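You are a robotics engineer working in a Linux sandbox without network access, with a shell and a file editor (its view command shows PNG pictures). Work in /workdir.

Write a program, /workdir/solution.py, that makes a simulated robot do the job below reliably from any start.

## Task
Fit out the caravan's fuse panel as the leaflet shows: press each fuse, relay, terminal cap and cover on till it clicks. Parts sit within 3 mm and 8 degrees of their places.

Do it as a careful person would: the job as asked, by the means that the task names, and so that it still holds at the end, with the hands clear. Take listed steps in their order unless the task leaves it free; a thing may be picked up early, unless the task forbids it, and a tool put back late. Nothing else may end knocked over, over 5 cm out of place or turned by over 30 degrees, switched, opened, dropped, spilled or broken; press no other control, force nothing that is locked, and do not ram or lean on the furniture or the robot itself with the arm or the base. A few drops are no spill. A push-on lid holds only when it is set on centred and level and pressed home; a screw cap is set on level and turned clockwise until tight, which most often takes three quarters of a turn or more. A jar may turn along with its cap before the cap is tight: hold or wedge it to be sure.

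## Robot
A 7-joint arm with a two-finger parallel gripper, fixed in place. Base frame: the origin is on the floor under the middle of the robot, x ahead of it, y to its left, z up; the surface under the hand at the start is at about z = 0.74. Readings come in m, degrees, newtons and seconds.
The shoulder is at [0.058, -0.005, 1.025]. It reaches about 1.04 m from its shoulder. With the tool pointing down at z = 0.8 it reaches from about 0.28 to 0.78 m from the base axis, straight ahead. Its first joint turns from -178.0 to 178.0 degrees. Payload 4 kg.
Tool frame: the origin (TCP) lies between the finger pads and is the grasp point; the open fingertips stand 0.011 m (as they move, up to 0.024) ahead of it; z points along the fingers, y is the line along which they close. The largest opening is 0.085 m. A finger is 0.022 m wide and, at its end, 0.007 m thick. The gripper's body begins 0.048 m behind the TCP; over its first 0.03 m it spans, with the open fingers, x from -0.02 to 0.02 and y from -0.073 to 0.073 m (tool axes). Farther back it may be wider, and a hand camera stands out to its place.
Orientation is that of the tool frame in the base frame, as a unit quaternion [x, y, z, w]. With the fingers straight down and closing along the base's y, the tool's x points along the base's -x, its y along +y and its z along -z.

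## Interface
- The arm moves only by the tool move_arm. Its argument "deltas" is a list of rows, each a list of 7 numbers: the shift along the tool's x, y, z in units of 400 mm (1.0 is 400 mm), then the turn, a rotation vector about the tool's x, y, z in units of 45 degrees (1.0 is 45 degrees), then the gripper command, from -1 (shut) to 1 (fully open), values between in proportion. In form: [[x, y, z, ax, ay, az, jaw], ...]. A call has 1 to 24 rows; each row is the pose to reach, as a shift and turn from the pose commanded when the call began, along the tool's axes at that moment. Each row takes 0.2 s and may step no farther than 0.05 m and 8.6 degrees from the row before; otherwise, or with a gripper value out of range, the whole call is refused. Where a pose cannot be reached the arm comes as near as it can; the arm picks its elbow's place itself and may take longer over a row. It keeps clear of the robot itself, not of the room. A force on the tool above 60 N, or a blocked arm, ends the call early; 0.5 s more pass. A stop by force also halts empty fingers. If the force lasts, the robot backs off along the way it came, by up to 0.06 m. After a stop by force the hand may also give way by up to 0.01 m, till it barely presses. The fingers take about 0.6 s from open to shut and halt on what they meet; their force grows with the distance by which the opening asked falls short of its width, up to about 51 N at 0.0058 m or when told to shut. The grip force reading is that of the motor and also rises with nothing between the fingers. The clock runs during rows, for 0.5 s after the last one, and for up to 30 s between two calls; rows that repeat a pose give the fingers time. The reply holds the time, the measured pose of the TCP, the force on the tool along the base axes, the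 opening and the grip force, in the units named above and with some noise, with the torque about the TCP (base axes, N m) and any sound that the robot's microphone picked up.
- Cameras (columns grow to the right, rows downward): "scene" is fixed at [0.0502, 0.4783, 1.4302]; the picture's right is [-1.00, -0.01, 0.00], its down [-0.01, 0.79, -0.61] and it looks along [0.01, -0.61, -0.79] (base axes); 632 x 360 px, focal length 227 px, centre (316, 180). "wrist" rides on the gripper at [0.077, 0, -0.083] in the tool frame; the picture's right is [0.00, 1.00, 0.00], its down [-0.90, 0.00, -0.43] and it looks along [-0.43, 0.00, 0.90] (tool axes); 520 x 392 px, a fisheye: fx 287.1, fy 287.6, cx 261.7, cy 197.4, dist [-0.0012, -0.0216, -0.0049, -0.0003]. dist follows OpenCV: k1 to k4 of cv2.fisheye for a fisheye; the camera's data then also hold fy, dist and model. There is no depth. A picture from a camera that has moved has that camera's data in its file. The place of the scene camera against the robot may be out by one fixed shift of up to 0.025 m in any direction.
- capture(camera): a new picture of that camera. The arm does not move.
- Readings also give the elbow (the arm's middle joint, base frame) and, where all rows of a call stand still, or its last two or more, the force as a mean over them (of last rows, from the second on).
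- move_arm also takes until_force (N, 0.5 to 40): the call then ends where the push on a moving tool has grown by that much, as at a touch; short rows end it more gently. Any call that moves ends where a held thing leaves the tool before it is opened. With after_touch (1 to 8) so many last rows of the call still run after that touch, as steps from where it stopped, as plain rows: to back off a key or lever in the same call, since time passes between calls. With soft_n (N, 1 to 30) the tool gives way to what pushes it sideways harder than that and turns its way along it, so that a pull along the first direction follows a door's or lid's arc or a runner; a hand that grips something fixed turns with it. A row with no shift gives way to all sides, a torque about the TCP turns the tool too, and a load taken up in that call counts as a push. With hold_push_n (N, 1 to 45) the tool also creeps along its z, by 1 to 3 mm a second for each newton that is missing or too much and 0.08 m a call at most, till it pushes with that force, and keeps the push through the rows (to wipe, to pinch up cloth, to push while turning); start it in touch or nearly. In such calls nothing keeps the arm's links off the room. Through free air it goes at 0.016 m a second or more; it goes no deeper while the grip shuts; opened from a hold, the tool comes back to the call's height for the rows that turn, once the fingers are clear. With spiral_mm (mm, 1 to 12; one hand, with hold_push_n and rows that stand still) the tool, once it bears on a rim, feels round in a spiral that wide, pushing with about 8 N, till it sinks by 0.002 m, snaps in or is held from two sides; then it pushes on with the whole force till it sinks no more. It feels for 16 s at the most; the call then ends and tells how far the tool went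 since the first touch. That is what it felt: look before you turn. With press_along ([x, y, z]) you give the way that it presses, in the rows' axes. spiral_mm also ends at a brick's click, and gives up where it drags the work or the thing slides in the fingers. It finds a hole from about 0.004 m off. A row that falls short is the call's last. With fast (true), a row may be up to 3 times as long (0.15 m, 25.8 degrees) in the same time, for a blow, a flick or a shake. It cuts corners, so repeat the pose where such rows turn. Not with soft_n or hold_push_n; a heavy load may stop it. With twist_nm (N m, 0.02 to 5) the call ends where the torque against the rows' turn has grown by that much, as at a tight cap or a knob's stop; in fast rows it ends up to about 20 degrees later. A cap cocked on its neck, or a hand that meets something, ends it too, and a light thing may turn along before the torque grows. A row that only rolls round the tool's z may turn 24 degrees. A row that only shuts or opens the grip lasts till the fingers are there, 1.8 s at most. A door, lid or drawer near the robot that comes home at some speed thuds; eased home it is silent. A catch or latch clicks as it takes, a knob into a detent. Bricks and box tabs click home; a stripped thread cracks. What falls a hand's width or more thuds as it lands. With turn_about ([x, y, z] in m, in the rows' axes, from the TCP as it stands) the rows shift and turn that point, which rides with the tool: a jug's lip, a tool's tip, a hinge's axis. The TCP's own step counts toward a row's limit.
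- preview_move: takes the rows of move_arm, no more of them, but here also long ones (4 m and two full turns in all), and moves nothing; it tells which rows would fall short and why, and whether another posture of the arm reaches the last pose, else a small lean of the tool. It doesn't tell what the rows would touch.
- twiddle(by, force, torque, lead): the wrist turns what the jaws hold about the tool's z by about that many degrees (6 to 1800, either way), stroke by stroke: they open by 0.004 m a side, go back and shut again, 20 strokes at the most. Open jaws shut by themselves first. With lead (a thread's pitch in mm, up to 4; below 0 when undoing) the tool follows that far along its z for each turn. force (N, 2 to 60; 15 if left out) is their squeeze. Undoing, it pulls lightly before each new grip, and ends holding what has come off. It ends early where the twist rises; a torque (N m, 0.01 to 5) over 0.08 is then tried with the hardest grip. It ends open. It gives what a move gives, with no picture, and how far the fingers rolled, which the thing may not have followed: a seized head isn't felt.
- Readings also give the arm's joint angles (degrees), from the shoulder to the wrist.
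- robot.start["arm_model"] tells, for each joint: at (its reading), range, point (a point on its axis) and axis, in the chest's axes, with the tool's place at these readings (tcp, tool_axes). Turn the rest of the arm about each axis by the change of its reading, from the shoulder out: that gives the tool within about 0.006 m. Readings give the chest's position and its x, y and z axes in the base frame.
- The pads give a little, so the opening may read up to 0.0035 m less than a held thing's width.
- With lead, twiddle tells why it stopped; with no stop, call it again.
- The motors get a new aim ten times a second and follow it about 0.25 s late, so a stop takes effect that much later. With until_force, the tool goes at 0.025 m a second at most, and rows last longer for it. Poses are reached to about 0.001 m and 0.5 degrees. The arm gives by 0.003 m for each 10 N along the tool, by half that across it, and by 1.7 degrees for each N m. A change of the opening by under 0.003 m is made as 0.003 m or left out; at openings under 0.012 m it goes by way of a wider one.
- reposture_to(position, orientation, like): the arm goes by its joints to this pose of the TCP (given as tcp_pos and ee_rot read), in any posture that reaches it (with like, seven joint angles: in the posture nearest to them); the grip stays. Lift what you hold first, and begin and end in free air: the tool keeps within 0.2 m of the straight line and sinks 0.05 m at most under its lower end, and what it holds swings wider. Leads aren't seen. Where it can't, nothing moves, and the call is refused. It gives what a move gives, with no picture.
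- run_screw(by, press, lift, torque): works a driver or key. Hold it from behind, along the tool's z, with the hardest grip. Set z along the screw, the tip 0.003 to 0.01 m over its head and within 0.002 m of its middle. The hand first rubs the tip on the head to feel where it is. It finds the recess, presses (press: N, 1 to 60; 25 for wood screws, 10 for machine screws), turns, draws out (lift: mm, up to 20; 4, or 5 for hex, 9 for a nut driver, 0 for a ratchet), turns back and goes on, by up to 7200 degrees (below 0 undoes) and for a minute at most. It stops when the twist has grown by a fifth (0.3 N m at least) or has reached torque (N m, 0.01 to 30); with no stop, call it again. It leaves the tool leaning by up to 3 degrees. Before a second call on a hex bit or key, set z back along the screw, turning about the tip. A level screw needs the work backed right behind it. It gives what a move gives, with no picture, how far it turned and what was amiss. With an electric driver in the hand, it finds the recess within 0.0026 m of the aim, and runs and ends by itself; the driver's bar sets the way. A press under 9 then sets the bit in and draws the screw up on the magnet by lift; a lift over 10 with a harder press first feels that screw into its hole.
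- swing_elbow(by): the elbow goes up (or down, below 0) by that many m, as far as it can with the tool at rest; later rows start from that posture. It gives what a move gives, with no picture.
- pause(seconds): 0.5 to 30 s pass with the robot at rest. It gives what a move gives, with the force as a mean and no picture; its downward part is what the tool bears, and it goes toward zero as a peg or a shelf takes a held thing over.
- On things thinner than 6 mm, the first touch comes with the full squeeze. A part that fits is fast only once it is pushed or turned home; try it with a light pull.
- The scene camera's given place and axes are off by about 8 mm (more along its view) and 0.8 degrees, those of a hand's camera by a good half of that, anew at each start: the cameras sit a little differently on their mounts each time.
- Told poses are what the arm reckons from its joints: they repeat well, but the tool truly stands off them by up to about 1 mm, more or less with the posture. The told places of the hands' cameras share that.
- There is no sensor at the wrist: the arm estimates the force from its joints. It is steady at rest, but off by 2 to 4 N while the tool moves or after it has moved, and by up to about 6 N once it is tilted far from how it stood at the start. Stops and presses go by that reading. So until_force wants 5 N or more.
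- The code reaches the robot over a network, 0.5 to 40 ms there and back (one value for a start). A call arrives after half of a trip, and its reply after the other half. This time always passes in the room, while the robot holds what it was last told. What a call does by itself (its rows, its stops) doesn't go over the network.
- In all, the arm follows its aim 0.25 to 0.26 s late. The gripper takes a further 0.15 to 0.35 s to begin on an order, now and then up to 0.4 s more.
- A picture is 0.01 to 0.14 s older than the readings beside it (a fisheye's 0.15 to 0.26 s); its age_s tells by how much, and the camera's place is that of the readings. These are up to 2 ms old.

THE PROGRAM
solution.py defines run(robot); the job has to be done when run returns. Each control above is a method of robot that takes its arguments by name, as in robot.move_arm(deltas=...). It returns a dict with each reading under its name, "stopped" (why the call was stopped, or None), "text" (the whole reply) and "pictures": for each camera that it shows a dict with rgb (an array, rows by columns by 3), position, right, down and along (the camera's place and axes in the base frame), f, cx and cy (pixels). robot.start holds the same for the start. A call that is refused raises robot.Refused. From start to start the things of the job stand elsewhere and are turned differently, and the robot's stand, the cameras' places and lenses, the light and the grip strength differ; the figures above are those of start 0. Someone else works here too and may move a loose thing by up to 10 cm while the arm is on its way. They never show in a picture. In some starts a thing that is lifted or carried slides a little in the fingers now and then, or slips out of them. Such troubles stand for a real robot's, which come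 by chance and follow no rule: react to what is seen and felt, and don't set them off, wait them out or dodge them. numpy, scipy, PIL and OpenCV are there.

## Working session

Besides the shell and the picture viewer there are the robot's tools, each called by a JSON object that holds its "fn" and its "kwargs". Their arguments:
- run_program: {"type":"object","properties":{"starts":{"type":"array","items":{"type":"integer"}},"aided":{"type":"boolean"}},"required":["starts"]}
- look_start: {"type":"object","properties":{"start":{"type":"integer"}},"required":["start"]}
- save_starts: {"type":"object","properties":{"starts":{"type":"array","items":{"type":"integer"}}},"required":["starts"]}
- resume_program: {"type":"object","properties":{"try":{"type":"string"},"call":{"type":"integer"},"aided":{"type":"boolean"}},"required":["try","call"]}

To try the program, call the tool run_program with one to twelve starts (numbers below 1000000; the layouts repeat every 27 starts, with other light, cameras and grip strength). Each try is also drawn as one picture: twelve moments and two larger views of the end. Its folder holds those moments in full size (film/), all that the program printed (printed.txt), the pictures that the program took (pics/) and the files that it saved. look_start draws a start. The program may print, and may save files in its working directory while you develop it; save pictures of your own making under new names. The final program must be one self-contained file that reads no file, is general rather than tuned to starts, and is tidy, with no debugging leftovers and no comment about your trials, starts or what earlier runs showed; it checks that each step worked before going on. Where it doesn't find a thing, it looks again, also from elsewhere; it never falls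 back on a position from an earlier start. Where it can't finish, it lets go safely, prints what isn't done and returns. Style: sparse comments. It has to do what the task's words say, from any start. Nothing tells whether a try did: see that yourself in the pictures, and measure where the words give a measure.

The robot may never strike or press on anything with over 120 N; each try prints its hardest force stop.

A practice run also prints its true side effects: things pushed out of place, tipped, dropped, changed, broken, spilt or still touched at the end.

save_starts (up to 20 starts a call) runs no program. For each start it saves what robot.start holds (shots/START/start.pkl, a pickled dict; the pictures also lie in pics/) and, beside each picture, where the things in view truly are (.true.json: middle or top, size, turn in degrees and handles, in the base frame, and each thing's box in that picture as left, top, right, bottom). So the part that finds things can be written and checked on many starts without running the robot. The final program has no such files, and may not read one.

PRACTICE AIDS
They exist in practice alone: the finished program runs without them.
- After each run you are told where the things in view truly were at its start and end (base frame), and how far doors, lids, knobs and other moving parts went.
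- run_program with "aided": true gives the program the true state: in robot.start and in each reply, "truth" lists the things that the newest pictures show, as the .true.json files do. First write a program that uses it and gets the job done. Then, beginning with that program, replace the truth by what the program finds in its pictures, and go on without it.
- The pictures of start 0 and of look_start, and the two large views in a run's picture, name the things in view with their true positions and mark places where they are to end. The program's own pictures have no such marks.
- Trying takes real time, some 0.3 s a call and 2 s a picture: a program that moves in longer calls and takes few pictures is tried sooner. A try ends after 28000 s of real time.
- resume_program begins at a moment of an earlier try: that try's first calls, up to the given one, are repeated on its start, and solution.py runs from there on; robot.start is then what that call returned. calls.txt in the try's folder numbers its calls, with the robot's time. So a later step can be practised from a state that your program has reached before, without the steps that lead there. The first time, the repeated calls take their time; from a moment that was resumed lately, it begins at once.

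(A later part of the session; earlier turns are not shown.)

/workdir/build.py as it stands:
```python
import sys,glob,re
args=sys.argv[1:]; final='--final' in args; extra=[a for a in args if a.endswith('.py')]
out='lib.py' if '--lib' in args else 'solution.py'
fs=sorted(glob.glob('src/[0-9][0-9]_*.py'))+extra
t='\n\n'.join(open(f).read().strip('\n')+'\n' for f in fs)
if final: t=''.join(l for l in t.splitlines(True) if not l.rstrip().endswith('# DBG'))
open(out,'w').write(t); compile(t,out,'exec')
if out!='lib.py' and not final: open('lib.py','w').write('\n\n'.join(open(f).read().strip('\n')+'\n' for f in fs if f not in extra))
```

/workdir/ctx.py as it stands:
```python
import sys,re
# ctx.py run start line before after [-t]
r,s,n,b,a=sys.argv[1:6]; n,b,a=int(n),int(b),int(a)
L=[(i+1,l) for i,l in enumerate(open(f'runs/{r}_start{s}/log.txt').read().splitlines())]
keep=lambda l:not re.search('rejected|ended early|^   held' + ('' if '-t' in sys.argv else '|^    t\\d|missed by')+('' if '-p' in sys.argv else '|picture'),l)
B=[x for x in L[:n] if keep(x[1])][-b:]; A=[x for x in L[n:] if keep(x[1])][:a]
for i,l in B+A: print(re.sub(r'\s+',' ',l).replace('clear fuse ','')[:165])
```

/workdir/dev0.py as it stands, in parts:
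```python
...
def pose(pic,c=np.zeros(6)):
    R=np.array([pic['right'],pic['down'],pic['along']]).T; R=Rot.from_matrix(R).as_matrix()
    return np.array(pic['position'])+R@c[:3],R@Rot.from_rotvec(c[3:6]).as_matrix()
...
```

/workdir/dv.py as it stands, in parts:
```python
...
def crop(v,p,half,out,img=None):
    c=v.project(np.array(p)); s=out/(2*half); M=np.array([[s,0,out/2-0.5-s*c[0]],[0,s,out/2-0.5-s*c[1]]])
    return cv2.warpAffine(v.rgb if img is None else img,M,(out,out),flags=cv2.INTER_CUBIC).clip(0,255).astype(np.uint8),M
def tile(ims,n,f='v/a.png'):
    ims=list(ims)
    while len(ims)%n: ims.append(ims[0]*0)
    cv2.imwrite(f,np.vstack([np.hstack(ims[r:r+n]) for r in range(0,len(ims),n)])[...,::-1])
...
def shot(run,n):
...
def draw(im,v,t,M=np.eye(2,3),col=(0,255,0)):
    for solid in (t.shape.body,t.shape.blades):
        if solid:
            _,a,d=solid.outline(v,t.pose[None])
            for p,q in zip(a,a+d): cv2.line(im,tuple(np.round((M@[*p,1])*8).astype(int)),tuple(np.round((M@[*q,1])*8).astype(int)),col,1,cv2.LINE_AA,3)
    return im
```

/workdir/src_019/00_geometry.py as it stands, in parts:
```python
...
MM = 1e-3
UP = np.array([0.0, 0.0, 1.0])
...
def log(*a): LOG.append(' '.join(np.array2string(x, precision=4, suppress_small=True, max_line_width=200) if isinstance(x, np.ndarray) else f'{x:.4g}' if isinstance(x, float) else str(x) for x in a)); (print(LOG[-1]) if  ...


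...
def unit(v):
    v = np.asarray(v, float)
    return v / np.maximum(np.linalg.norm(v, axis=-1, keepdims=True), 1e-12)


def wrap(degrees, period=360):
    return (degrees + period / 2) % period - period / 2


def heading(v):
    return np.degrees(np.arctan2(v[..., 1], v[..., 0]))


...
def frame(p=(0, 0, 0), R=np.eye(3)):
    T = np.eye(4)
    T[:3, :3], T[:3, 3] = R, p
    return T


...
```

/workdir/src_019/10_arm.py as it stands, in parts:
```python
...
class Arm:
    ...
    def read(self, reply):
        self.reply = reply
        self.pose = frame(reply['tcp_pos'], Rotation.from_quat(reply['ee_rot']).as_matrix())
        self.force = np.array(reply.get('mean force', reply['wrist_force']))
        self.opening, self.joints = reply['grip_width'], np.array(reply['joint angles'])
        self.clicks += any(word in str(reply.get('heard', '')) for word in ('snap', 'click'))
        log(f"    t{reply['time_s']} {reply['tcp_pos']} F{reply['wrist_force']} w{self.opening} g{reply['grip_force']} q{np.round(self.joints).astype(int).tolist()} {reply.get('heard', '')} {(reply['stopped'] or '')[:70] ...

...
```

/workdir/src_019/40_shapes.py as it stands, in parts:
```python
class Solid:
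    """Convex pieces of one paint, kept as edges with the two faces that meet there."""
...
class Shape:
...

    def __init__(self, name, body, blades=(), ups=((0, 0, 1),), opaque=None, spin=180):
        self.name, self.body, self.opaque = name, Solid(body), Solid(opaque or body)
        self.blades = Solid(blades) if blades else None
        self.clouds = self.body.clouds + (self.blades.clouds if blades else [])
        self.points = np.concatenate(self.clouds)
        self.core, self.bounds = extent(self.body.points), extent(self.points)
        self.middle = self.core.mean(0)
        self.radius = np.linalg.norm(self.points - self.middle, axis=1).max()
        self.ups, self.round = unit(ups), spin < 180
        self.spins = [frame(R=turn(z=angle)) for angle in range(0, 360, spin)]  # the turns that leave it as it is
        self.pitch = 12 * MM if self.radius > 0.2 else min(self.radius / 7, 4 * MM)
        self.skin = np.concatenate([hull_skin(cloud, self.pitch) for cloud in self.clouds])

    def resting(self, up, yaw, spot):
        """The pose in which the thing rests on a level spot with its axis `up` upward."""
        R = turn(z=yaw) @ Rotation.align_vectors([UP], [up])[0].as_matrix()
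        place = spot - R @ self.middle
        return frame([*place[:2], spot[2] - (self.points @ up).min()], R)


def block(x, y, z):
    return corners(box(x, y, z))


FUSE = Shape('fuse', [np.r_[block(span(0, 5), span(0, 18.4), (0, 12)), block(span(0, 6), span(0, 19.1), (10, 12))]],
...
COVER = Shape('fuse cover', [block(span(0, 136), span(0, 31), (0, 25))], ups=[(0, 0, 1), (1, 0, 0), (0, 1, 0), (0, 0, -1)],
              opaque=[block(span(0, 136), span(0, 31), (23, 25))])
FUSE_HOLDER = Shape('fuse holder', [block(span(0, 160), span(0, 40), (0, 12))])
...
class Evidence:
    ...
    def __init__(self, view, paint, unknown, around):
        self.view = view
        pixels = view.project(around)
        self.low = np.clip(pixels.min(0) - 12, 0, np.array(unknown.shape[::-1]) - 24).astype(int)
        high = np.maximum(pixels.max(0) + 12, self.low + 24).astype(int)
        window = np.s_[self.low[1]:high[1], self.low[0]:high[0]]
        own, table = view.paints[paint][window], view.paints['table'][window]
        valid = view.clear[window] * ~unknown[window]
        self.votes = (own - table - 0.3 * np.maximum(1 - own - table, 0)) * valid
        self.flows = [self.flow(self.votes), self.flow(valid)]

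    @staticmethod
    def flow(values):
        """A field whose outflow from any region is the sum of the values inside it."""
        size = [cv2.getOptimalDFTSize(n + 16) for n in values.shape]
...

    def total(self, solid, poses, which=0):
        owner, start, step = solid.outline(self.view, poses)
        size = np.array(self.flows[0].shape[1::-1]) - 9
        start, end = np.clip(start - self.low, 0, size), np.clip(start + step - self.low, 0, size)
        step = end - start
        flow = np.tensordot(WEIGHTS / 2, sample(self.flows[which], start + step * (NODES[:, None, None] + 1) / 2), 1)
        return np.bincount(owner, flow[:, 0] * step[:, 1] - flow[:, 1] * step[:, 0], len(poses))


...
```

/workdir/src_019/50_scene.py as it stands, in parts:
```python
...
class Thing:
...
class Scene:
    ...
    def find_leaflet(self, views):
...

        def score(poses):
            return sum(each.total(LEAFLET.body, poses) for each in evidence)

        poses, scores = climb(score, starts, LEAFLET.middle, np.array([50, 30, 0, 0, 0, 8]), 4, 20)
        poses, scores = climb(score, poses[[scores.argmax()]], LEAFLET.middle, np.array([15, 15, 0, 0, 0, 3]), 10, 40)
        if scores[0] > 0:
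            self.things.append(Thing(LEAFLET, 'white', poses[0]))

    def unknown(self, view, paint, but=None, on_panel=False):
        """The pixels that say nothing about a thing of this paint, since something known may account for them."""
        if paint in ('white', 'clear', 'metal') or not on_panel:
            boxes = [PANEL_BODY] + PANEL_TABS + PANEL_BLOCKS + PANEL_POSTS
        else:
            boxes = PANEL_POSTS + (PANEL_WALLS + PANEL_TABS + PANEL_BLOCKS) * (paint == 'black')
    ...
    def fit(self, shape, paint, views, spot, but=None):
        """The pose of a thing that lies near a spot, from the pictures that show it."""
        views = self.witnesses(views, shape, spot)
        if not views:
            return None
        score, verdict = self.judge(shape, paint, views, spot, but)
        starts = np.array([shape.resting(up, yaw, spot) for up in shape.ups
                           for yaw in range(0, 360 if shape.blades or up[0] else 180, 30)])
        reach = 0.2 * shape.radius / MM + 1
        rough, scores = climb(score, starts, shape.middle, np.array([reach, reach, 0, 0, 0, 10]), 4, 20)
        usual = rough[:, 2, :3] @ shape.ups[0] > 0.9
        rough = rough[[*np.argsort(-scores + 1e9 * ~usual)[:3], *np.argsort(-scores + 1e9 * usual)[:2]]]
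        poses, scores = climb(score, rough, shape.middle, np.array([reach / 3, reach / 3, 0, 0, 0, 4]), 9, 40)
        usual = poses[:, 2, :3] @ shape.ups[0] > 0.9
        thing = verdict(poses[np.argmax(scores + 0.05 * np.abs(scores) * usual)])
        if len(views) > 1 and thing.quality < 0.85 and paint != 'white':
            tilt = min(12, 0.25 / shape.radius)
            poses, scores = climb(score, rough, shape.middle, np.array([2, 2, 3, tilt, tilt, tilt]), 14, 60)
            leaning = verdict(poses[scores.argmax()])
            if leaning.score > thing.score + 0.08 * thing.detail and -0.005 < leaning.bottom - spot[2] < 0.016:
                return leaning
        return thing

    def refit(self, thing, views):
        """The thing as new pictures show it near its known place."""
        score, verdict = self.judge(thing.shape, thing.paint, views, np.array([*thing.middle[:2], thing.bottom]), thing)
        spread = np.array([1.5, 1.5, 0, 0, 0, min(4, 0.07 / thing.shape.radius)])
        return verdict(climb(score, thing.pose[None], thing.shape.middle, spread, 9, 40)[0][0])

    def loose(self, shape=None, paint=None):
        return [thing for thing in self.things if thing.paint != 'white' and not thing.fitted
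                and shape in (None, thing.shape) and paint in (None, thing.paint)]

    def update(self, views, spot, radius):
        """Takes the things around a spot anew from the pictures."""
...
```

View /workdir/v/a.png

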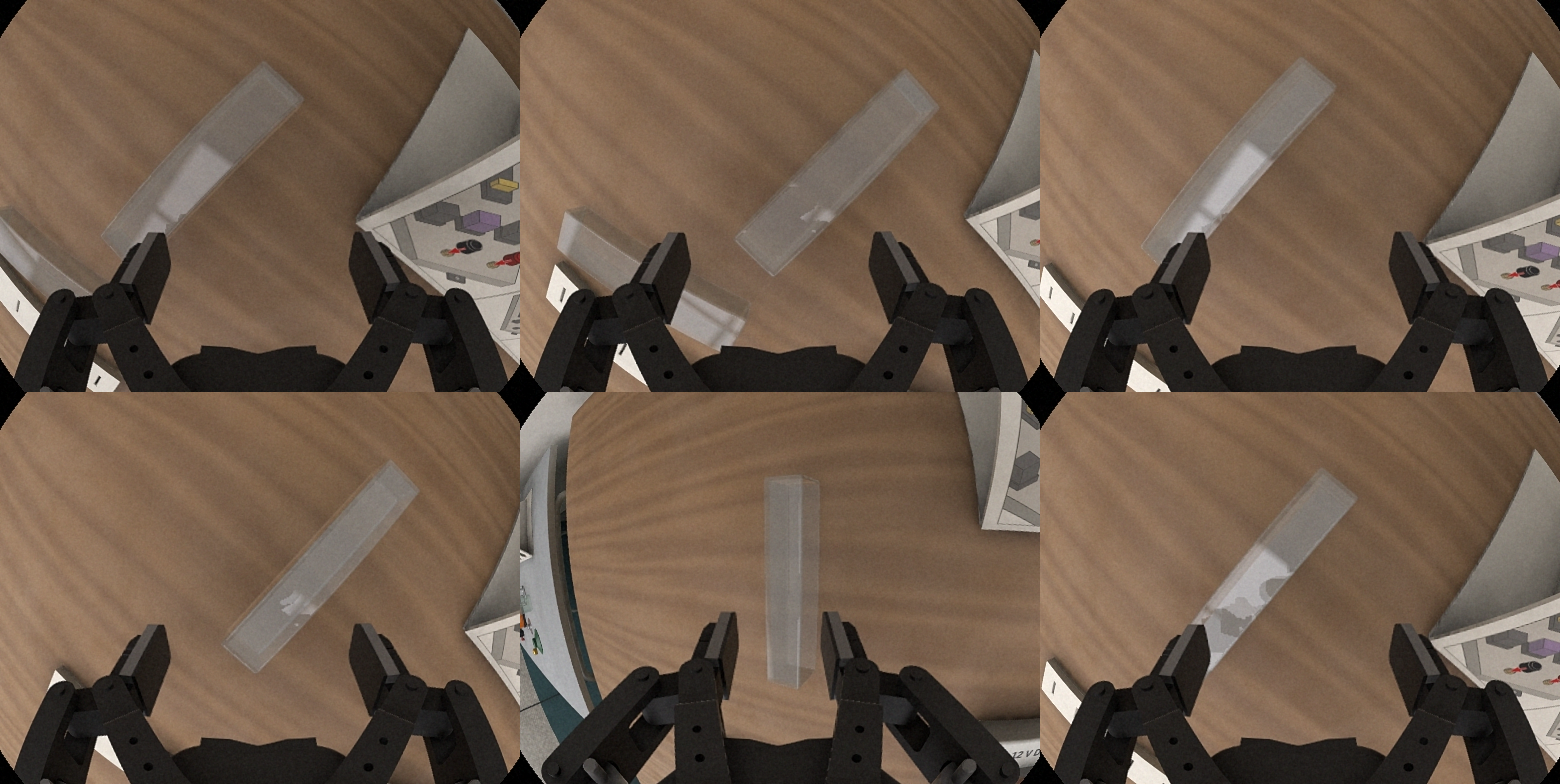

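```bash
cd /workdir && cat > e15.py <<'E'
from dv import *
ims=[]
for n in (106,107,108,123,124,125):
    v,S=shot('019_start17',n); p=[0.7194,0.491,0.7525] if n<120 else [0.716,0.517,0.755]
    im,M=crop(v,p,135,520,((v.rgb-60)*2)); ims.append(im)
tile(ims,3)
E
python3 e15.py; tail -30 runs/019_start17/calls.txt | cut -c1-150 | tail -3; ls runs/019_start17/film runs/019_start17/pics | head -30
```

```text
991 1233.7 s capture
992 1234.6 s move_arm
993 1237.0 s move_arm
runs/019_start17/film:
00_0s.png
01_39s.png
02_97s.png
03_136s.png
04_189s.png
05_294s.png
06_408s.png
07_625s.png
08_732s.png
09_857s.png
10_1057s.png
11_1237s.png

runs/019_start17/pics:
000_scene.json
000_scene.png
000_wrist.json
000_wrist.png
003_wrist.json
003_wrist.png
005_wrist.json
005_wrist.png
008_wrist.json
008_wrist.png
010_wrist.json
010_wrist.png
013_wrist.json
013_wrist.png
016_wrist.json
```

View /workdir/v/a.png

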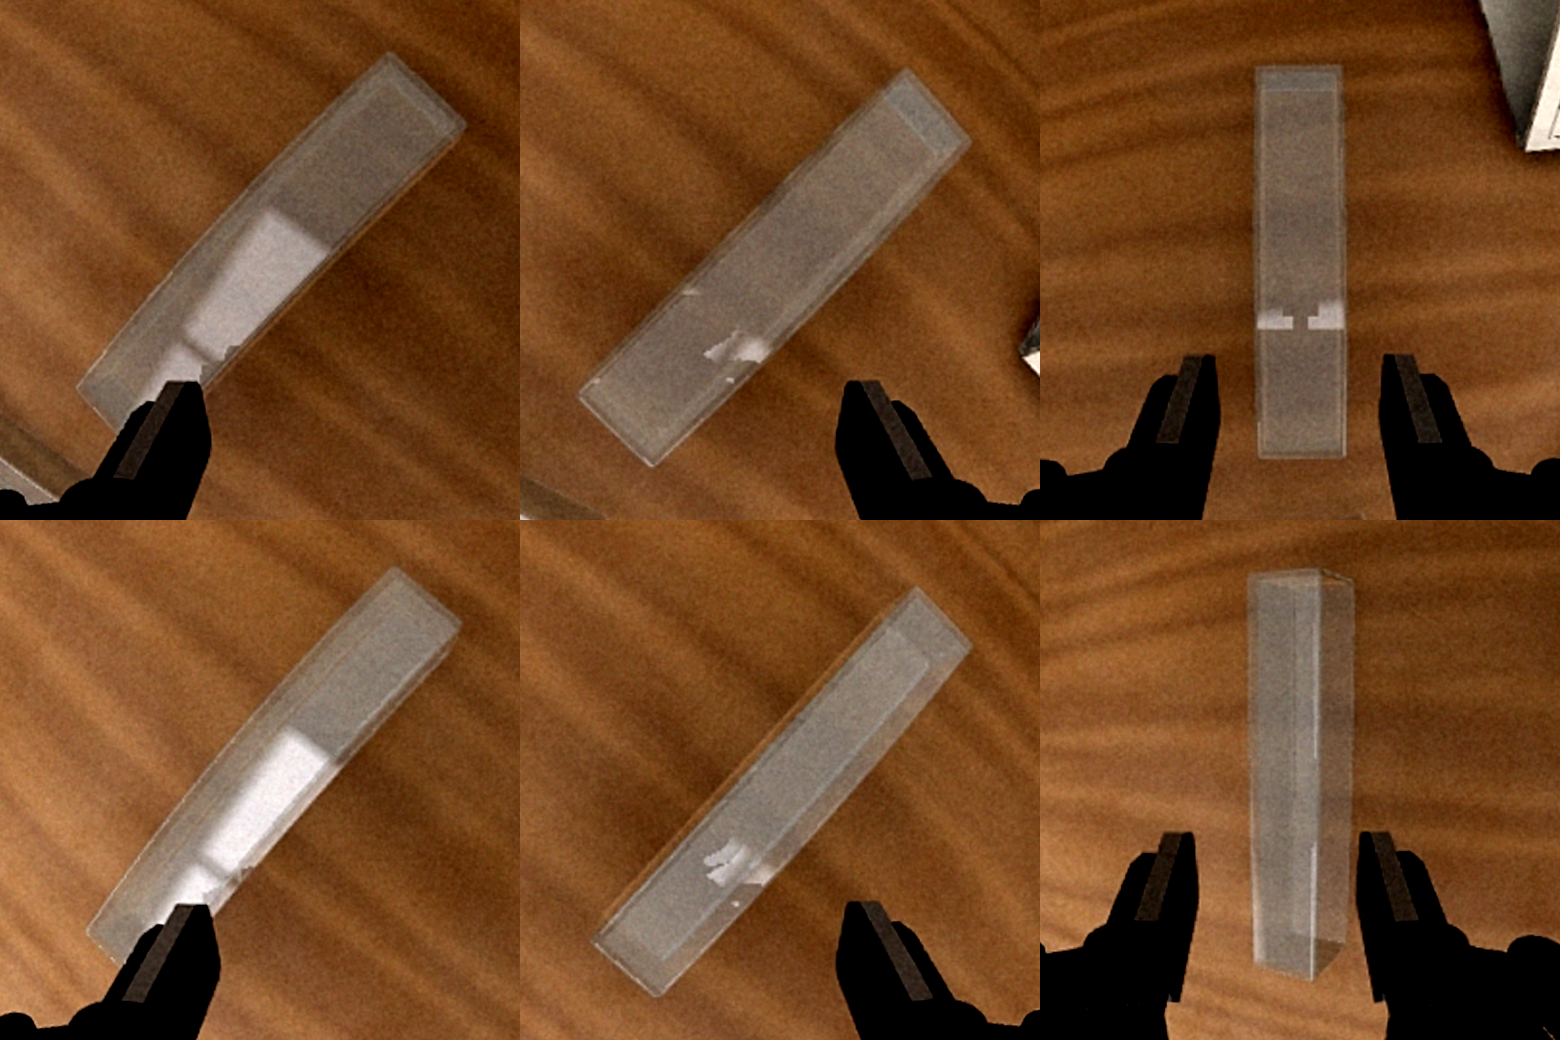

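```bash
cd /workdir && cat > sl.py <<'E'
import sys,glob,re
for d in sorted(glob.glob(f'runs/{sys.argv[1]}_start*')):
    L=open(d+'/log.txt').read().splitlines()
    n=sum('height at grasp' in l for l in L); print(d,'grasps',n)
    for i,l in enumerate(L):
        if 'slipped' in l:
            s=[x for x in L[:i] if re.match(r'    t\d',x)][-1]
            seen=[x for x in L[i:] if 'seen' in x][0]
            print('   ',l.split('TROUBLE')[1][:22],s.split(' F')[0].strip(),'->',seen.strip()[5:90])
E
python3 sl.py 019
```

```text
runs/019_start14 grasps 30
runs/019_start15 grasps 32
     blue fuse in place 1  t393.7 [0.4878, 0.1601, 0.8001] -> blue fuse at [0.5085 0.1352 0.7426] yaw 124.1 up [1.   0.   0.05] q 0.94 n 1337
     black relay in socket t868.7 [0.4673, 0.0392, 0.7975] -> black relay at [0.472 0.    0.748] yaw -70.1 up [1. 0. 0.] q 0.85 n 4177
runs/019_start16 grasps 32
     black relay in socket t710.4 [0.2259, -0.5727, 0.822] -> black relay at [ 0.2415 -0.6393  0.748 ] yaw -52.0 up [1. 0. 0.] q 0.86 n 4520
runs/019_start17 grasps 39
     purple relay in socke t691.8 [0.4237, 0.1271, 0.7964] -> purple relay at [0.411  0.0641 0.748 ] yaw -137.3 up [1. 0. 0.] q 0.96 n 3749
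     black relay in socket t762.1 [0.6073, -0.1773, 0.796] -> black terminal cap at [ 0.6589 -0.2389  0.7605] yaw -53.7 up [ 0.97 -0.09  0.21] q 0.
     cover of the back row t941.0 [0.6929, 0.4941, 0.8583] -> clear fuse cover at [0.5937 0.5464 0.7525] yaw 99.0 up [0. 0. 1.] q 0.96 n 5268
runs/019_start18 grasps 31
runs/019_start19 grasps 34
     blue fuse in place 3  t205.1 [0.435, 0.0875, 0.8291] -> blue fuse at [0.4228 0.1432 0.7426] yaw -69.9 up [1.   0.   0.05] q 0.91 n 1329
runs/019_start20 grasps 33
     black relay in socket t799.2 [0.3892, -0.0745, 0.7973] -> black relay at [ 0.3896 -0.0734  0.748 ] yaw -135.4 up [1. 0. 0.] q 0.91 n 4810
runs/019_start21 grasps 31
runs/019_start22 grasps 34
     blue fuse in place 1  t355.6 [0.4323, 0.1696, 0.8295] -> blue fuse at [0.452  0.1108 0.7426] yaw -49.0 up [1.   0.   0.05] q 0.95 n 1483
     blue fuse in place 1  t374.1 [0.4494, 0.1533, 0.8113] -> blue fuse at [0.4032 0.1599 0.7495] yaw -158.2 up [0. 1. 0.] q 0.65 n 881
runs/019_start23 grasps 32
     green fuse in place 2 t432.5 [0.4997, 0.3482, 0.8092] -> green fuse at [0.4756 0.4047 0.7426] yaw 113.8 up [1.   0.   0.05] q 0.95 n 1551
     red fuse in place 5 o t620.5 [0.5349, -0.0529, 0.8164] -> red fuse at [ 0.5126 -0.0431  0.7426] yaw 150.6 up [1.   0.   0.05] q 0.93 n 1615
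runs/019_start24 grasps 33
     black relay in socket t715.5 [0.4758, -0.0415, 0.7973] -> black relay at [ 0.4529 -0.053   0.748 ] yaw -85.5 up [1. 0. 0.] q 0.83 n 4519
runs/019_start25 grasps 31
```

```bash
cd /workdir && python3 ctx.py 019 15 1230 6 50 -t -p | cut -c1-170; python3 ctx.py 019 16 1 1 5000 | grep -n -A45 "SEAT cover of the back" | cut -c1-150 | head -70
```

```text
 t1011.1 [0.6307, 0.1516, 0.8403] F[0.5, -1.2, -1.6] w0.0388 g0.0 q[25, 50, 32, 75, -41, 65, -73] 
 END cover of the back row height 0 clicks 1
SEAT cover of the front row 1011
 t1013.6 [0.8192, 0.4193, 0.8476] F[-0.5, -1.3, -0.7] w0.0848 g0.1 q[36, 71, 32, 31, -35, 51, -70] 
 t1014.3 [0.8199, 0.42, 0.8221] F[-1.2, -2.5, -0.2] w0.0853 g0.3 q[36, 72, 31, 34, -36, 46, -69] 
 missed by [-0.1 -2.7 -2. ] [ 0.3 -0.1 0.1]
 t1015.1 [0.8176, 0.4187, 0.8155] F[0.1, -2.1, -1.2] w0.0848 g0.1 q[37, 72, 30, 35, -36, 46, -69] 
 missed by [-1. 3. 2.2] [-0.1 -0.1 0. ]
 TROUBLE cover of the front row the arm did not get through
 t1016.0 [0.8176, 0.4178, 0.8402] F[-0.3, -1.2, -3.1] w0.0848 g0.1 q[36, 71, 31, 34, -35, 49, -70] 
 t1016.8 [0.821, 0.4185, 0.8226] F[-1.3, -2.5, 0.0] w0.0848 g0.2 q[36, 72, 30, 33, -35, 47, -69] 
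 missed by [ 1.8 -2.8 -2.2] [ 0.2 -0. -0. ]
 t1017.5 [0.8181, 0.4192, 0.8159] F[-1.1, -0.7, -0.9] w0.0848 g0.0 q[36, 72, 30, 34, -35, 46, -69] 
 missed by [-1.1 2.2 2.3] [-0.1 0. 0.1]
 TROUBLE cover of the front row the arm did not get through
 t1018.5 [0.818, 0.4194, 0.8414] F[-0.4, -1.3, -2.0] w0.0848 g0.1 q[37, 71, 34, 33, -38, 49, -69] 
 t1019.4 [0.8184, 0.4185, 0.8185] F[-1.2, -1.8, -1.0] w0.0848 g0.0 q[37, 72, 33, 34, -38, 47, -68] 
 picture 111
 t1020.8 [0.7867, 0.4804, 0.8179] F[-1.3, -1.1, -2.0] w0.0848 g0.0 q[42, 74, 35, 31, -36, 48, -76] 
 picture 112
 seen cover at [0.8197 0.4005 0.7525] yaw 146.7 up [0. 0. 1.] q 0.98 n 24240
 t1022.5 [0.7856, 0.4802, 0.8299] F[-0.3, -2.0, -2.0] w0.0848 g0.0 q[42, 73, 35, 31, -36, 50, -77] 
 t1024.2 [0.7819, 0.3996, 0.8253] F[-1.7, 0.2, -1.6] w0.0408 g0.1 q[46, 69, 39, 43, -26, 47, -63] 
 t1024.9 [0.7819, 0.3999, 0.8231] F[-1.1, -0.4, -1.8] w0.0408 g0.0 q[46, 70, 39, 43, -26, 47, -63] 
 picture 113
 refit cover at [0.8199 0.4002 0.7525] yaw 147.0 up [0. 0. 1.] q 0.97 n 8586 moved [ 0.2842 -0.2926 0. ]
 grasp fuse cover to stage cost 5.8 axis 1 lean 31 roll -66 [0.8053 0.4008 0.7728] 0.041 True
 t1026.4 [0.8061, 0.4018, 0.8075] F[-1.9, -1.9, -0.9] w0.0408 g0.1 q[42, 74, 39, 33, -26, 50, -64] 
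 missed by [ 1.3 -2.4 -2.7] [ 0. -0.1 0.1]
 t1028.9 [0.805, 0.4003, 0.772] F[-4.1, -3.4, 2.6] w0.0408 g1.4 q[43, 77, 38, 35, -27, 47, -65] 
 height at grasp -0.83
 t1030.6 [0.8066, 0.4016, 0.7756] F[-2.3, -0.1, 5.5] w0.034 g48.5 q[43, 76, 38, 35, -27, 46, -64] 
 t1031.3 [0.8062, 0.4009, 0.7764] F[-2.6, -1.0, 2.2] w0.0332 g46.2 q[43, 76, 38, 36, -26, 46, -64] 
 t1033.1 [0.8062, 0.4009, 0.7783] F[-1.5, -1.7, -2.8] w0.0408 g0.1 q[43, 76, 38, 35, -26, 47, -64] 
 t1034.3 [0.8057, 0.401, 0.8019] F[-1.2, -0.8, -3.3] w0.0408 g0.1 q[43, 74, 38, 35, -26, 49, -64] 
 missed by [-1.7 2.2 2.7] [-0.1 0. -0. ]
 TROUBLE cover of the front row the fingers did not close on it squarely
 t1035.2 [0.8059, 0.4004, 0.8271] F[-1.4, -2.1, -2.1] w0.0408 g0.1 q[42, 72, 38, 34, -25, 51, -64] 
 t1036.9 [0.8207, 0.4199, 0.8318] F[-0.9, -2.2, -1.0] w0.0848 g0.1 q[36, 72, 31, 32, -35, 48, -70] 
 t1037.8 [0.8203, 0.4207, 0.8195] F[0.3, -2.1, -0.9] w0.0848 g0.0 q[36, 73, 30, 33, -35, 47, -69] 
 picture 114
 t1039.8 [0.7869, 0.4828, 0.8195] F[-0.8, -2.0, -2.8] w0.0848 g0.1 q[42, 74, 33, 30, -33, 48, -77] 
 picture 115
 seen cover at [0.8222 0.4022 0.7525] yaw 145.9 up [0. 0. 1.] q 0.96 n 23919
 t1041.6 [0.7864, 0.4823, 0.8306] F[-1.2, -1.2, -1.6] w0.0848 g0.1 q[42, 73, 33, 30, -33, 50, -78] 
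 t1047.7 [0.7849, 0.4074, 0.8262] F[-1.9, -1.2, -3.3] w0.0413 g0.1 q[38, 68, 12, 39, 6, 47, 87] 
 t1048.7 [0.7852, 0.4011, 0.8254] F[-0.7, 0.4, -1.9] w0.0413 g0.1 q[38, 67, 10, 41, 10, 46, 100] 
 t1049.4 [0.7845, 0.4021, 0.8235] F[-1.4, -2.3, -1.3] w0.0413 g0.0 q[37, 68, 10, 40, 10, 47, 100] 
 picture 116
 refit cover at [0.8147 0.4074 0.7525] yaw 146.0 up [0. 0. 1.] q 0.88 n 8302 moved [-7.5036 5.1718 0. ]
 TROUBLE cover of the front row it does not lie where it was expected
 t1050.9 [0.785, 0.4017, 0.8483] F[-1.4, -1.6, -2.2] w0.0413 g0.1 q[37, 66, 9, 38, 10, 50, 101] 
 t1056.3 [0.8196, 0.4202, 0.8322] F[0.1, -1.6, -0.7] w0.0848 g0.1 q[36, 72, 28, 32, -31, 48, -58] 
 t1057.2 [0.8228, 0.4218, 0.8307] F[-0.1, -1.8, -2.0] w0.0848 g0.0 q[36, 73, 30, 30, -33, 49, -71] 
 t1058.0 [0.8224, 0.4217, 0.8198] F[-1.5, -1.8, -1.4] w0.0848 g0.1 q[36, 73, 29, 31, -33, 48, -70] 
 picture 117
385:SEAT cover of the back row 824
386- seen cover at [ 0.5876 -0.4047 0.7525] yaw 59.4 up [0. 0. 1.] q 0.84 n 35041
387- refit cover at [ 0.5876 -0.4039 0.7525] yaw 59.5 up [0. 0. 1.] q 0.96 n 9939 moved [-0.0637 0.8617 0. ]
388- grasp fuse cover direct cost 4.8 axis 1 lean 24 roll -81 [ 0.5741 -0.4268 0.778 ] 0.036 False
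389- height at grasp -0.1197
390- touched -6.4 over the mouth [-0.3 0.1 0.8]
391- slide [0. 0. 0.] [-0.3 -0. 0.8]
392- press [-0. -0.3 0.7] [ 0. 0.3 10.7]
393- press [-0.1 -0.4 0.7] [-0.1 0.4 13.3]
394- press [-0.1 -0.4 0.6] [ 0.1 0. 18. ]
395- press [-0. -0.3 0.4] [-0.3 1.3 20.7]
396- press [ 0.2 -0.2 -0.1] [ 0.5 1. 22.2]
397- press [-0. 0.1 -0.6] [ 1. 1.1 26. ]
398- END cover of the back row height 0 clicks 1
399-SEAT cover of the front row 892.5
400- seen cover at [ 0.7978 -0.1974 0.7525] yaw 30.7 up [0. 0. 1.] q 0.96 n 34343
401- refit cover at [ 0.793 -0.2004 0.7525] yaw 30.4 up [0. 0. 1.] q 0.88 n 10787 moved [-4.8315 -2.9087 0. ]
402- grasp fuse cover direct cost 1.6 axis 1 lean 24 roll -134 [ 0.7847 -0.2052 0.775 ] 0.041 False
403- height at grasp -0.6197
404- touched -0.8999 over the mouth [-0.4 0.6 6.3]
405- slide [0. 0. 0.] [-0.2 0.1 6. ]
406- slide [-0. -1.3 0. ] [-0.2 -0.1 6. ]
407- slide [0. 0. 0.] [-0.2 -0.1 6. ]
408- slide [0. 1.3 0. ] [-0.2 0.1 6. ]
409- slide [0. 0. 0.] [-0.3 0. 5.9]
410- slide [1.3 0. 0. ] [-0.3 0. 5.9]
411- slide [2.6 0. 0. ] [ 1.8 -0.1 5.6]
412- slide [1.3 0. 0. ] [1.9 0. 5.4]
413- slide [0. 0. 0.] [1.6 0. 5.2]
414- slide [-1.3 -0. 0. ] [0.5 0.1 4.9]
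415- slide [-2.6 -0. 0. ] [-1. 0. 4.7]
416- slide [-3.9 0. 0. ] [-3. -0.2 4.4]
417- slide [-5.2 -0. 0. ] [-4. -0.1 4.3]
418- slide [-6.5 0. 0. ] [-5.1 -0.3 3.9]
419- slide [-7.8 0. 0. ] [-5.8 -0.3 3.6]
420- slide [-6.5 0. 0. ] [-5.6 -0.3 3.7]
421- slide [-5.2 -0. 0. ] [-5.6 -0.3 3.7]
422- slide [-3.9 0. 0. ] [-5.6 -0.3 3.7]
423- slide [-2.6 -0. 0. ] [-4.6 -0.3 3.5]
424- slide [-1.3 -0. 0. ] [-3.3 0.1 3.4]
425- slide [0. 0. 0.] [-2.6 -0.2 3.2]
426- slide [1.3 0. 0. ] [-0.8 -0.2 3.3]
427- slide [2.6 0. 0. ] [-0.3 -0.1 3.3]
428- slide [3.9 0. 0. ] [ 1.1 -0.2 3. ]
429- press [-0.1 -0. 3. ] [ 3.1 -3.1 9.3]
430- press [-0.1 -0.1 3. ] [ 1.6 -2. 14.7]
```

```bash
cd /workdir && grep -n -B1 "refit clear" runs/019_start16/log.txt | grep picture; cat > e15.py <<'E'
from dv import *
ims=[]
for r,n in (('019_start15',116),('019_start15',113),('019_start17',124)):
    v,S=shot(r,n); t=S.loose(COVER)[0] if r!='019_start17' else shot(r,125)[1].loose(COVER)[0]
    im,M=crop(v,t.middle,135,520,((v.rgb-60)*2)); ims.append(draw(im,v,t,M))
    im,M=crop(v,t.middle,135,520,np.dstack([v.paints['clear'],v.paints['table']*0.4,v.paints['clear']])*255*v.clear[...,None]); ims.append(draw(im,v,t,M))
tile(ims[::2]+ims[1::2],3)
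E
python3 e15.py
```

```text
1147-   picture 95
1191-   picture 99
1313-   picture 103
1329-   picture 104
```

View /workdir/v/a.png

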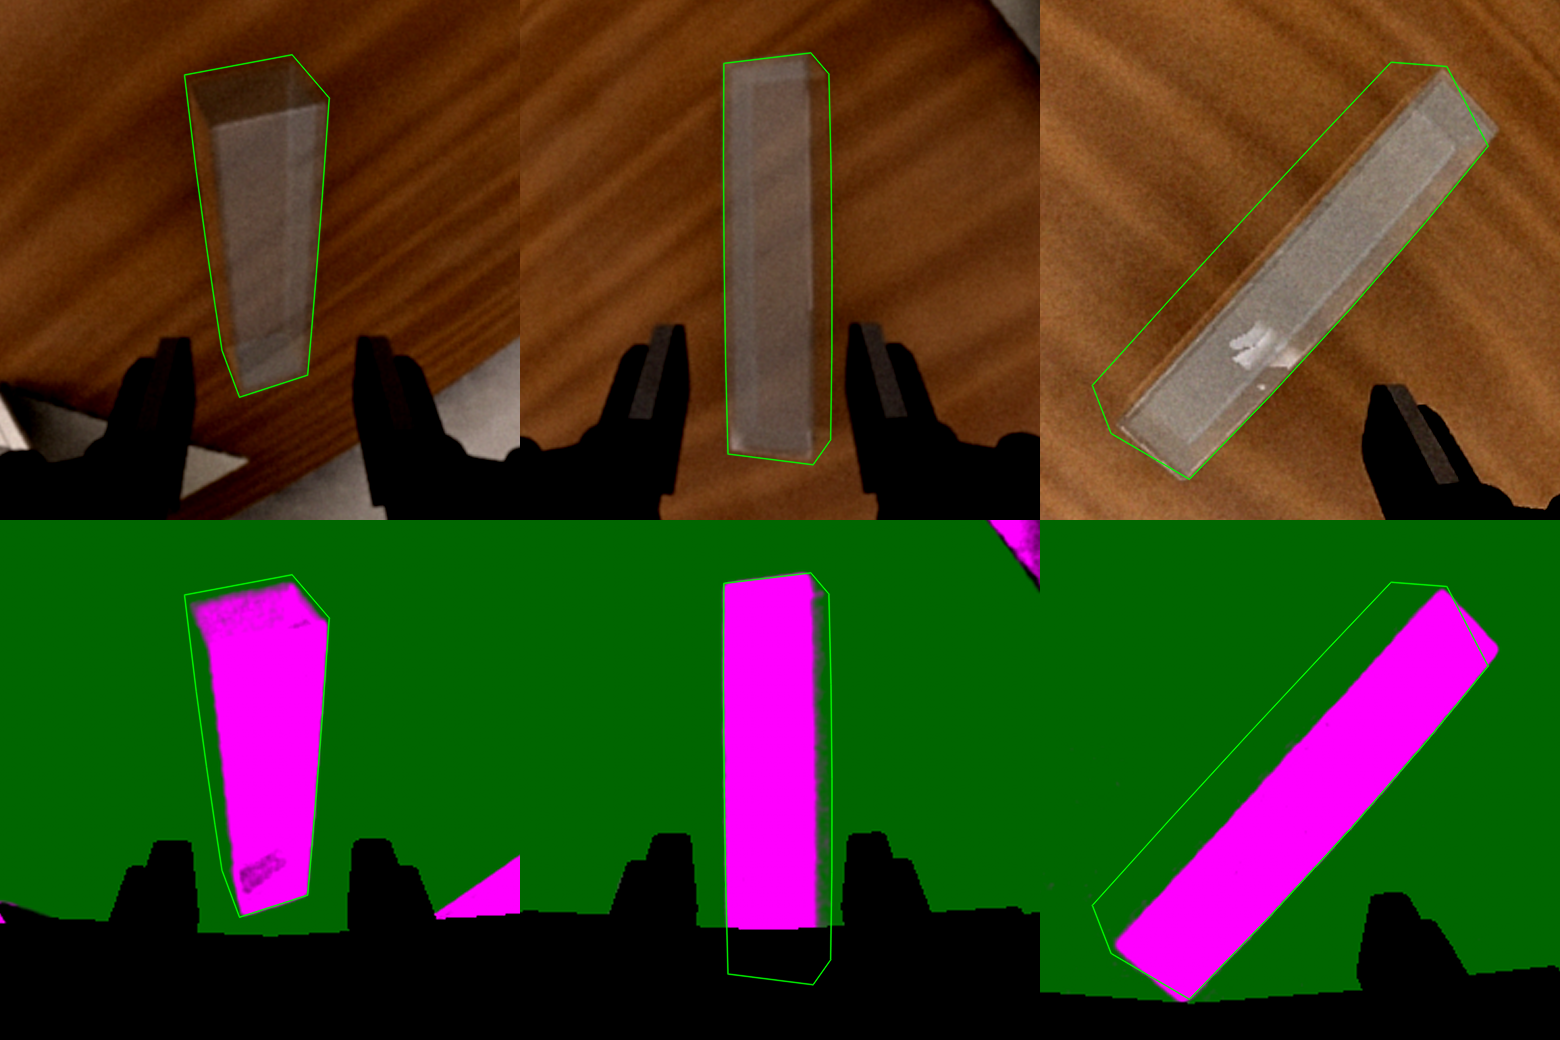

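```bash
cd /workdir && python3 - <<'E'
import re
def sub(f,a,b):
    s=open(f).read(); assert s.count(a)==1,(f,a,s.count(a)); open(f,'w').write(s.replace(a,b))
f='src/40_shapes.py'
sub(f,"""ups=((0, 0, 1),), opaque=None, spin=180):
        self.name, self.body, self.opaque = name, Solid(body), Solid(opaque or body)
        self.blades = Solid(blades) if blades else None
""","""ups=((0, 0, 1),), lid=(), spin=180):
        self.name = name
        self.body, self.blades, self.lid = (Solid(pieces) if pieces else None for pieces in (body, blades, lid))
""")
sub(f,"""        return frame([*place[:2], spot[2] - (self.points @ up).min()], R)
""","""        return frame([*place[:2], spot[2] - (self.points @ up).min()], R)

    def showing(self, poses):
        \"\"\"The solids that show the paint for sure, with weights. Of a clear hood these are its level walls.\"\"\"
        level = unit(poses[:, 2, :3]) ** 2
        return [(self.lid, level[:, 2]), (self.body, level[:, 1])] if self.lid else [(self.body, np.ones(len(poses)))]
""")
sub(f,"opaque=[block(","lid=[block(")
sub(f,"""        self.votes = (own - table - 0.3 * np.maximum(1 - own - table, 0)) * valid
        self.flows = [self.flow(self.votes), self.flow(valid)]
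""","""        votes = (own - table - 0.3 * np.maximum(1 - own - table, 0)) * valid
        self.flows = {'votes': self.flow(votes), 'area': self.flow(valid)}
        if paint == 'clear':
            hints = votes * np.where(votes > 0, 0.8, 0.1)  # an upright clear wall may show or not
            self.flows.update(hints=self.flow(hints), rest=self.flow(votes - hints))
""")
sub(f,"def total(self, solid, poses, which=0):","def total(self, solid, poses, which='votes'):")
sub(f,"self.flows[0].shape[1::-1]","self.flows[which].shape[1::-1]")
f='src/50_scene.py'
sub(f,"""        def score(poses):
            return (sum(each.total(shape.opaque, poses) for each in body)
                    + 0.7 * sum(each.total(shape.blades, poses) for each in blades))

        def verdict(pose):
            grown = pose @ frame(-0.4 * shape.opaque.points.mean(0), 1.4 * np.eye(3))
            (votes, votes_grown), (area, area_grown) = (
                sum(each.total(shape.opaque, np.array([pose, grown]), which) for each in body) for which in (0, 1))
            halo = (votes_grown - votes) / max(area_grown - area, 1)
            whole = min(shape.opaque.area(view, pose) for view in views)
            quality = (votes / max(area, 1) - 2 * max(halo, 0)) if area > 0.4 * whole else np.nan
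            return Thing(shape, paint, pose, score(pose[None])[0], quality, area)
""","""        def shown(poses, which):
            return sum(weight * each.total(solid, poses, which) for solid, weight in shape.showing(poses) for each in body)

        def score(poses):
            if shape.lid:
                return shown(poses, 'rest') + sum(each.total(shape.body, poses, 'hints') for each in body)
            return shown(poses, 'votes') + 0.7 * sum(each.total(shape.blades, poses) for each in blades)

        def verdict(pose):
            both = np.array([pose, pose @ frame(-0.4 * shape.middle, 1.4 * np.eye(3))])
            rim_votes, rim = (np.diff(sum(each.total(shape.body, both, which) for each in body))[0] for which in ('votes', 'area'))
            votes, area = (shown(pose[None], which)[0] for which in ('votes', 'area'))
            whole = min(shape.body.area(view, pose) for view in views)
            quality = (votes / area - 2 * max(rim_votes, 0) / max(rim, 1)) if area > 0.35 * whole else np.nan
            return Thing(shape, paint, pose, score(pose[None])[0], quality, area)
""")
sub(f,"for yaw in range(0, 360 if shape.blades or up[0] else 180, 30)])","for yaw in range(0, 180 if up[2] ** 2 == 1 else 360, 30)])")
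E
grep -n "opaque\|\.votes" src/*.py *.py | grep -v "^lib\|^solution"; python3 build.py --lib; cat t3.py
```

```text
from dv import *
from e7 import over
def compare(sc,th):
    used=set(); errs=[]
    for t in sc.things:
        c=apply(t.pose,t.shape.bounds.mean(0)); nm=t.shape.name if t.paint in('white','clear') else str(t)
        cand=[(np.linalg.norm(c-k['centre']),i) for i,k in enumerate(th) if k['name'].endswith(nm)]
        d,i=min(cand) if cand else (9,None)
        if d>0.03: print('  EXTRA',t,c.round(3),round(t.quality,2),round(t.detail)); continue
        used.add(i); k=th[i]
        dy=wrap(heading(-t.pose[:3,2])-k['yaw']) if t.shape.blades else 0 if t.shape is CAP else wrap(heading(t.pose[:3,0])-k['yaw'],180)
        up=t.pose[2,:3]; okup=abs(up[0])>0.95 if t.shape.blades else up[2]>0.95
        if np.linalg.norm((c-k['centre'])[:2 if t.paint=='white' else 3])>0.002 or abs(dy)>5 or not okup or t.quality<0.6: print('  off',t,((c-k['centre'])/MM).round(1),round(dy,1),up.round(2),'tilt',k['tilt'],'q',round(t.quality,2),round(t.detail))
    for i,k in enumerate(th):
        if i not in used: print('  MISSED',k['name'],k['centre'])
if __name__=='__main__':
    for f in (SETS if len(sys.argv)<2 else [SETS[int(i)] for i in sys.argv[1:]]):
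        V,pan,th=load(f); t=time.time(); sc=Scene(pan,V); t1=time.time(); sc.detect(V); print(f,len(sc.things),round(t1-t,1),round(time.time()-t1,1)); compare(sc,th)
        pickle.dump([(t.shape.name,t.paint,t.pose) for t in sc.things],open(f.replace('survey','things'),'wb'))
```

```bash
cd /workdir && cat > e16.py <<'E'
from dv import *
import re
for d in sorted(glob.glob('runs/019_start*')):
    L=open(d+'/log.txt').read().splitlines(); r=d[5:]; pics=[]
    k0=[i for i,l in enumerate(L) if l.startswith('SEAT cover')][0]; cnt=0
    for i,l in enumerate(L[k0:],k0):
        if l.startswith('   picture'): pics.append(int(l.split()[1]))
        if l.startswith('   refit clear') and cnt<(9 if '17' in r else 4):
            cnt+=1
            v,S=shot(r,pics[-1]); V=[shot(r,n)[0] for n in pics[-3:-1]]
            if len(V)<2 or V[0].opening<0.08 or V[1].opening<0.08: continue
            c=np.array(re.search(r'at \[(.*?)\]',l).group(1).split(),float)
            old=min(S.loose(COVER),key=lambda t:np.linalg.norm(t.middle-c)); t0=time.time()
            S.update(V,old.middle*[1,1,0]+S.table*UP,0.06)
            if not S.loose(COVER): print(r,'none'); continue
            new=min(S.loose(COVER),key=lambda t:np.linalg.norm(t.middle-c)); dt=time.time()-t0
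            h=S.refit(new,[v]); X=new.pose[:3,0]; Y=np.cross(UP,X)
            f=lambda d:np.round([d@X/MM,d@Y/MM],1)
            print(r[4:],pics[-1],'up',new.pose[2,:3].round(2),f'q {new.quality:.2f} vs old',f(new.middle-old.middle),'hover',f(h.middle-new.middle),f'yaw {wrap(heading(h.pose[:3,0])-heading(X)):.1f} q {h.quality:.2f}',f'{dt:.1f}s')
E
python3 e16.py | grep -v "seen\|rejected"
```

```text
start14 90 up [0. 0. 1.] q 0.96 vs old [0. 0.] hover [ 0.2 -0.2] yaw 0.0 q 0.88 0.5s
start14 95 up [0. 0. 1.] q 0.97 vs old [-0.  -0.1] hover [0.6 0.2] yaw 0.0 q 0.95 0.6s
start15 109 up [0. 0. 1.] q 0.96 vs old [0. 0.] hover [ 1.  -0.2] yaw 0.1 q 0.96 0.6s
start15 113 up [0. 0. 1.] q 0.98 vs old [-0.1 -0.1] hover [-0.3 -0.1] yaw 0.4 q 0.97 0.4s
start15 116 up [0. 0. 1.] q 0.96 vs old [ 0.1 -0.2] hover [-1.  -0.1] yaw 0.3 q 0.93 0.4s
start15 119 up [0. 0. 1.] q 0.96 vs old [-0.1 -0.1] hover [-1.3 -0.7] yaw 0.2 q 0.95 0.4s
start16 95 up [0. 0. 1.] q 0.84 vs old [0.1 0.1] hover [1.2 0.4] yaw -0.1 q 0.97 0.4s
start16 99 up [0. 0. 1.] q 0.96 vs old [ 0. -0.] hover [0.4 0. ] yaw -0.2 q 0.94 0.4s
start16 103 up [0. 0. 1.] q 1.00 vs old [0. 0.] hover [-0.6 -1.3] yaw -1.0 q nan 0.1s
start17 108 up [0. 0. 1.] q 0.97 vs old [-0.  -0.1] hover [-0.3 -0. ] yaw 0.1 q 0.97 0.4s
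start17 121 up [0. 0. 1.] q 0.97 vs old [-0.1  0.1] hover [-0.2 -0.8] yaw 0.0 q 0.96 0.4s
start17 125 up [0. 1. 0.] q 0.90 vs old [-0.6  4. ] hover [ 0.1 -0.7] yaw -0.2 q 0.94 0.4s
start17 128 up [0. 1. 0.] q 0.85 vs old [ 1.7 -0.7] hover [ 0.3 -0.3] yaw -0.1 q 0.98 0.6s
start17 131 up [0. 1. 0.] q 0.91 vs old [ 0.1 -0.3] hover [ 1.  -0.1] yaw -0.0 q 0.98 0.3s
start17 134 up [0. 1. 0.] q 0.88 vs old [-0.9  0.3] hover [-0.5  1. ] yaw -0.0 q 0.98 0.4s
start17 137 up [0. 1. 0.] q 0.91 vs old [ 0.5 -0.3] hover [-4.6  0.2] yaw -0.2 q 0.96 0.3s
start17 140 up [0. 1. 0.] q 0.89 vs old [-0.3  0.2] hover [-0.3 -0. ] yaw -0.2 q 0.98 0.4s
start17 143 up [0. 1. 0.] q 0.89 vs old [ 0.4 -0.3] hover [ 0.3 -0.3] yaw -0.1 q 0.98 0.4s
start18 97 up [0. 0. 1.] q 0.97 vs old [0. 0.] hover [1.3 0.2] yaw 0.1 q 0.98 0.7s
start18 101 up [0. 0. 1.] q 0.96 vs old [0.1 0. ] hover [-0.9 -0.3] yaw -0.1 q 0.98 0.6s
start19 96 up [0. 0. 1.] q 0.94 vs old [ 0.1 -0. ] hover [-0.1  0.1] yaw 0.1 q 0.96 0.4s
start19 99 up [0. 0. 1.] q 0.97 vs old [ 0. -0.] hover [-0.4 -0. ] yaw 0.1 q 0.97 0.4s
start19 102 up [0. 0. 1.] q 0.95 vs old [ 0.1 -0. ] hover [-0.   0.5] yaw 0.0 q 0.91 0.4s
start20 100 up [0. 0. 1.] q 0.96 vs old [0.1 0. ] hover [0.3 0.2] yaw -0.1 q 0.97 0.6s
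start20 104 up [0. 0. 1.] q 0.95 vs old [-0.1 -0.1] hover [0. 0.] yaw -0.1 q 0.98 0.3s
start21 96 up [0. 0. 1.] q 0.95 vs old [-0. -0.] hover [1.5 0. ] yaw 0.2 q 0.96 0.6s
start21 100 up [0. 0. 1.] q 0.95 vs old [-0.  0.] hover [ 1.3 -0.4] yaw 0.1 q 0.98 0.7s
start22 103 up [0. 0. 1.] q 0.96 vs old [ 0. -0.] hover [ 0.6 -0.3] yaw 0.0 q 0.97 0.7s
start22 107 up [0. 0. 1.] q 0.95 vs old [0.1 0.1] hover [ 0.5 -0.9] yaw -0.2 q 0.97 0.4s
start23 102 up [0. 0. 1.] q 0.96 vs old [ 0. -0.] hover [ 1.2 -0.1] yaw 0.1 q 0.98 0.6s
start23 106 up [0. 0. 1.] q 0.97 vs old [-0.1 -0. ] hover [-1.1  0.1] yaw 0.1 q 0.97 0.4s
start24 101 up [0. 0. 1.] q 0.95 vs old [-0.  0.] hover [0.3 0.4] yaw 0.1 q 0.98 0.6s
start24 105 up [0. 0. 1.] q 0.96 vs old [-0.  0.] hover [-0.3  0.6] yaw 0.2 q 0.96 0.4s
start25 94 up [0. 0. 1.] q 0.96 vs old [-0.2 -0.1] hover [1.6 0.3] yaw -0.0 q 0.98 0.5s
start25 98 up [0. 0. 1.] q 0.97 vs old [-0.   0.1] hover [1.1 0.1] yaw -0.0 q 0.97 0.5s
```

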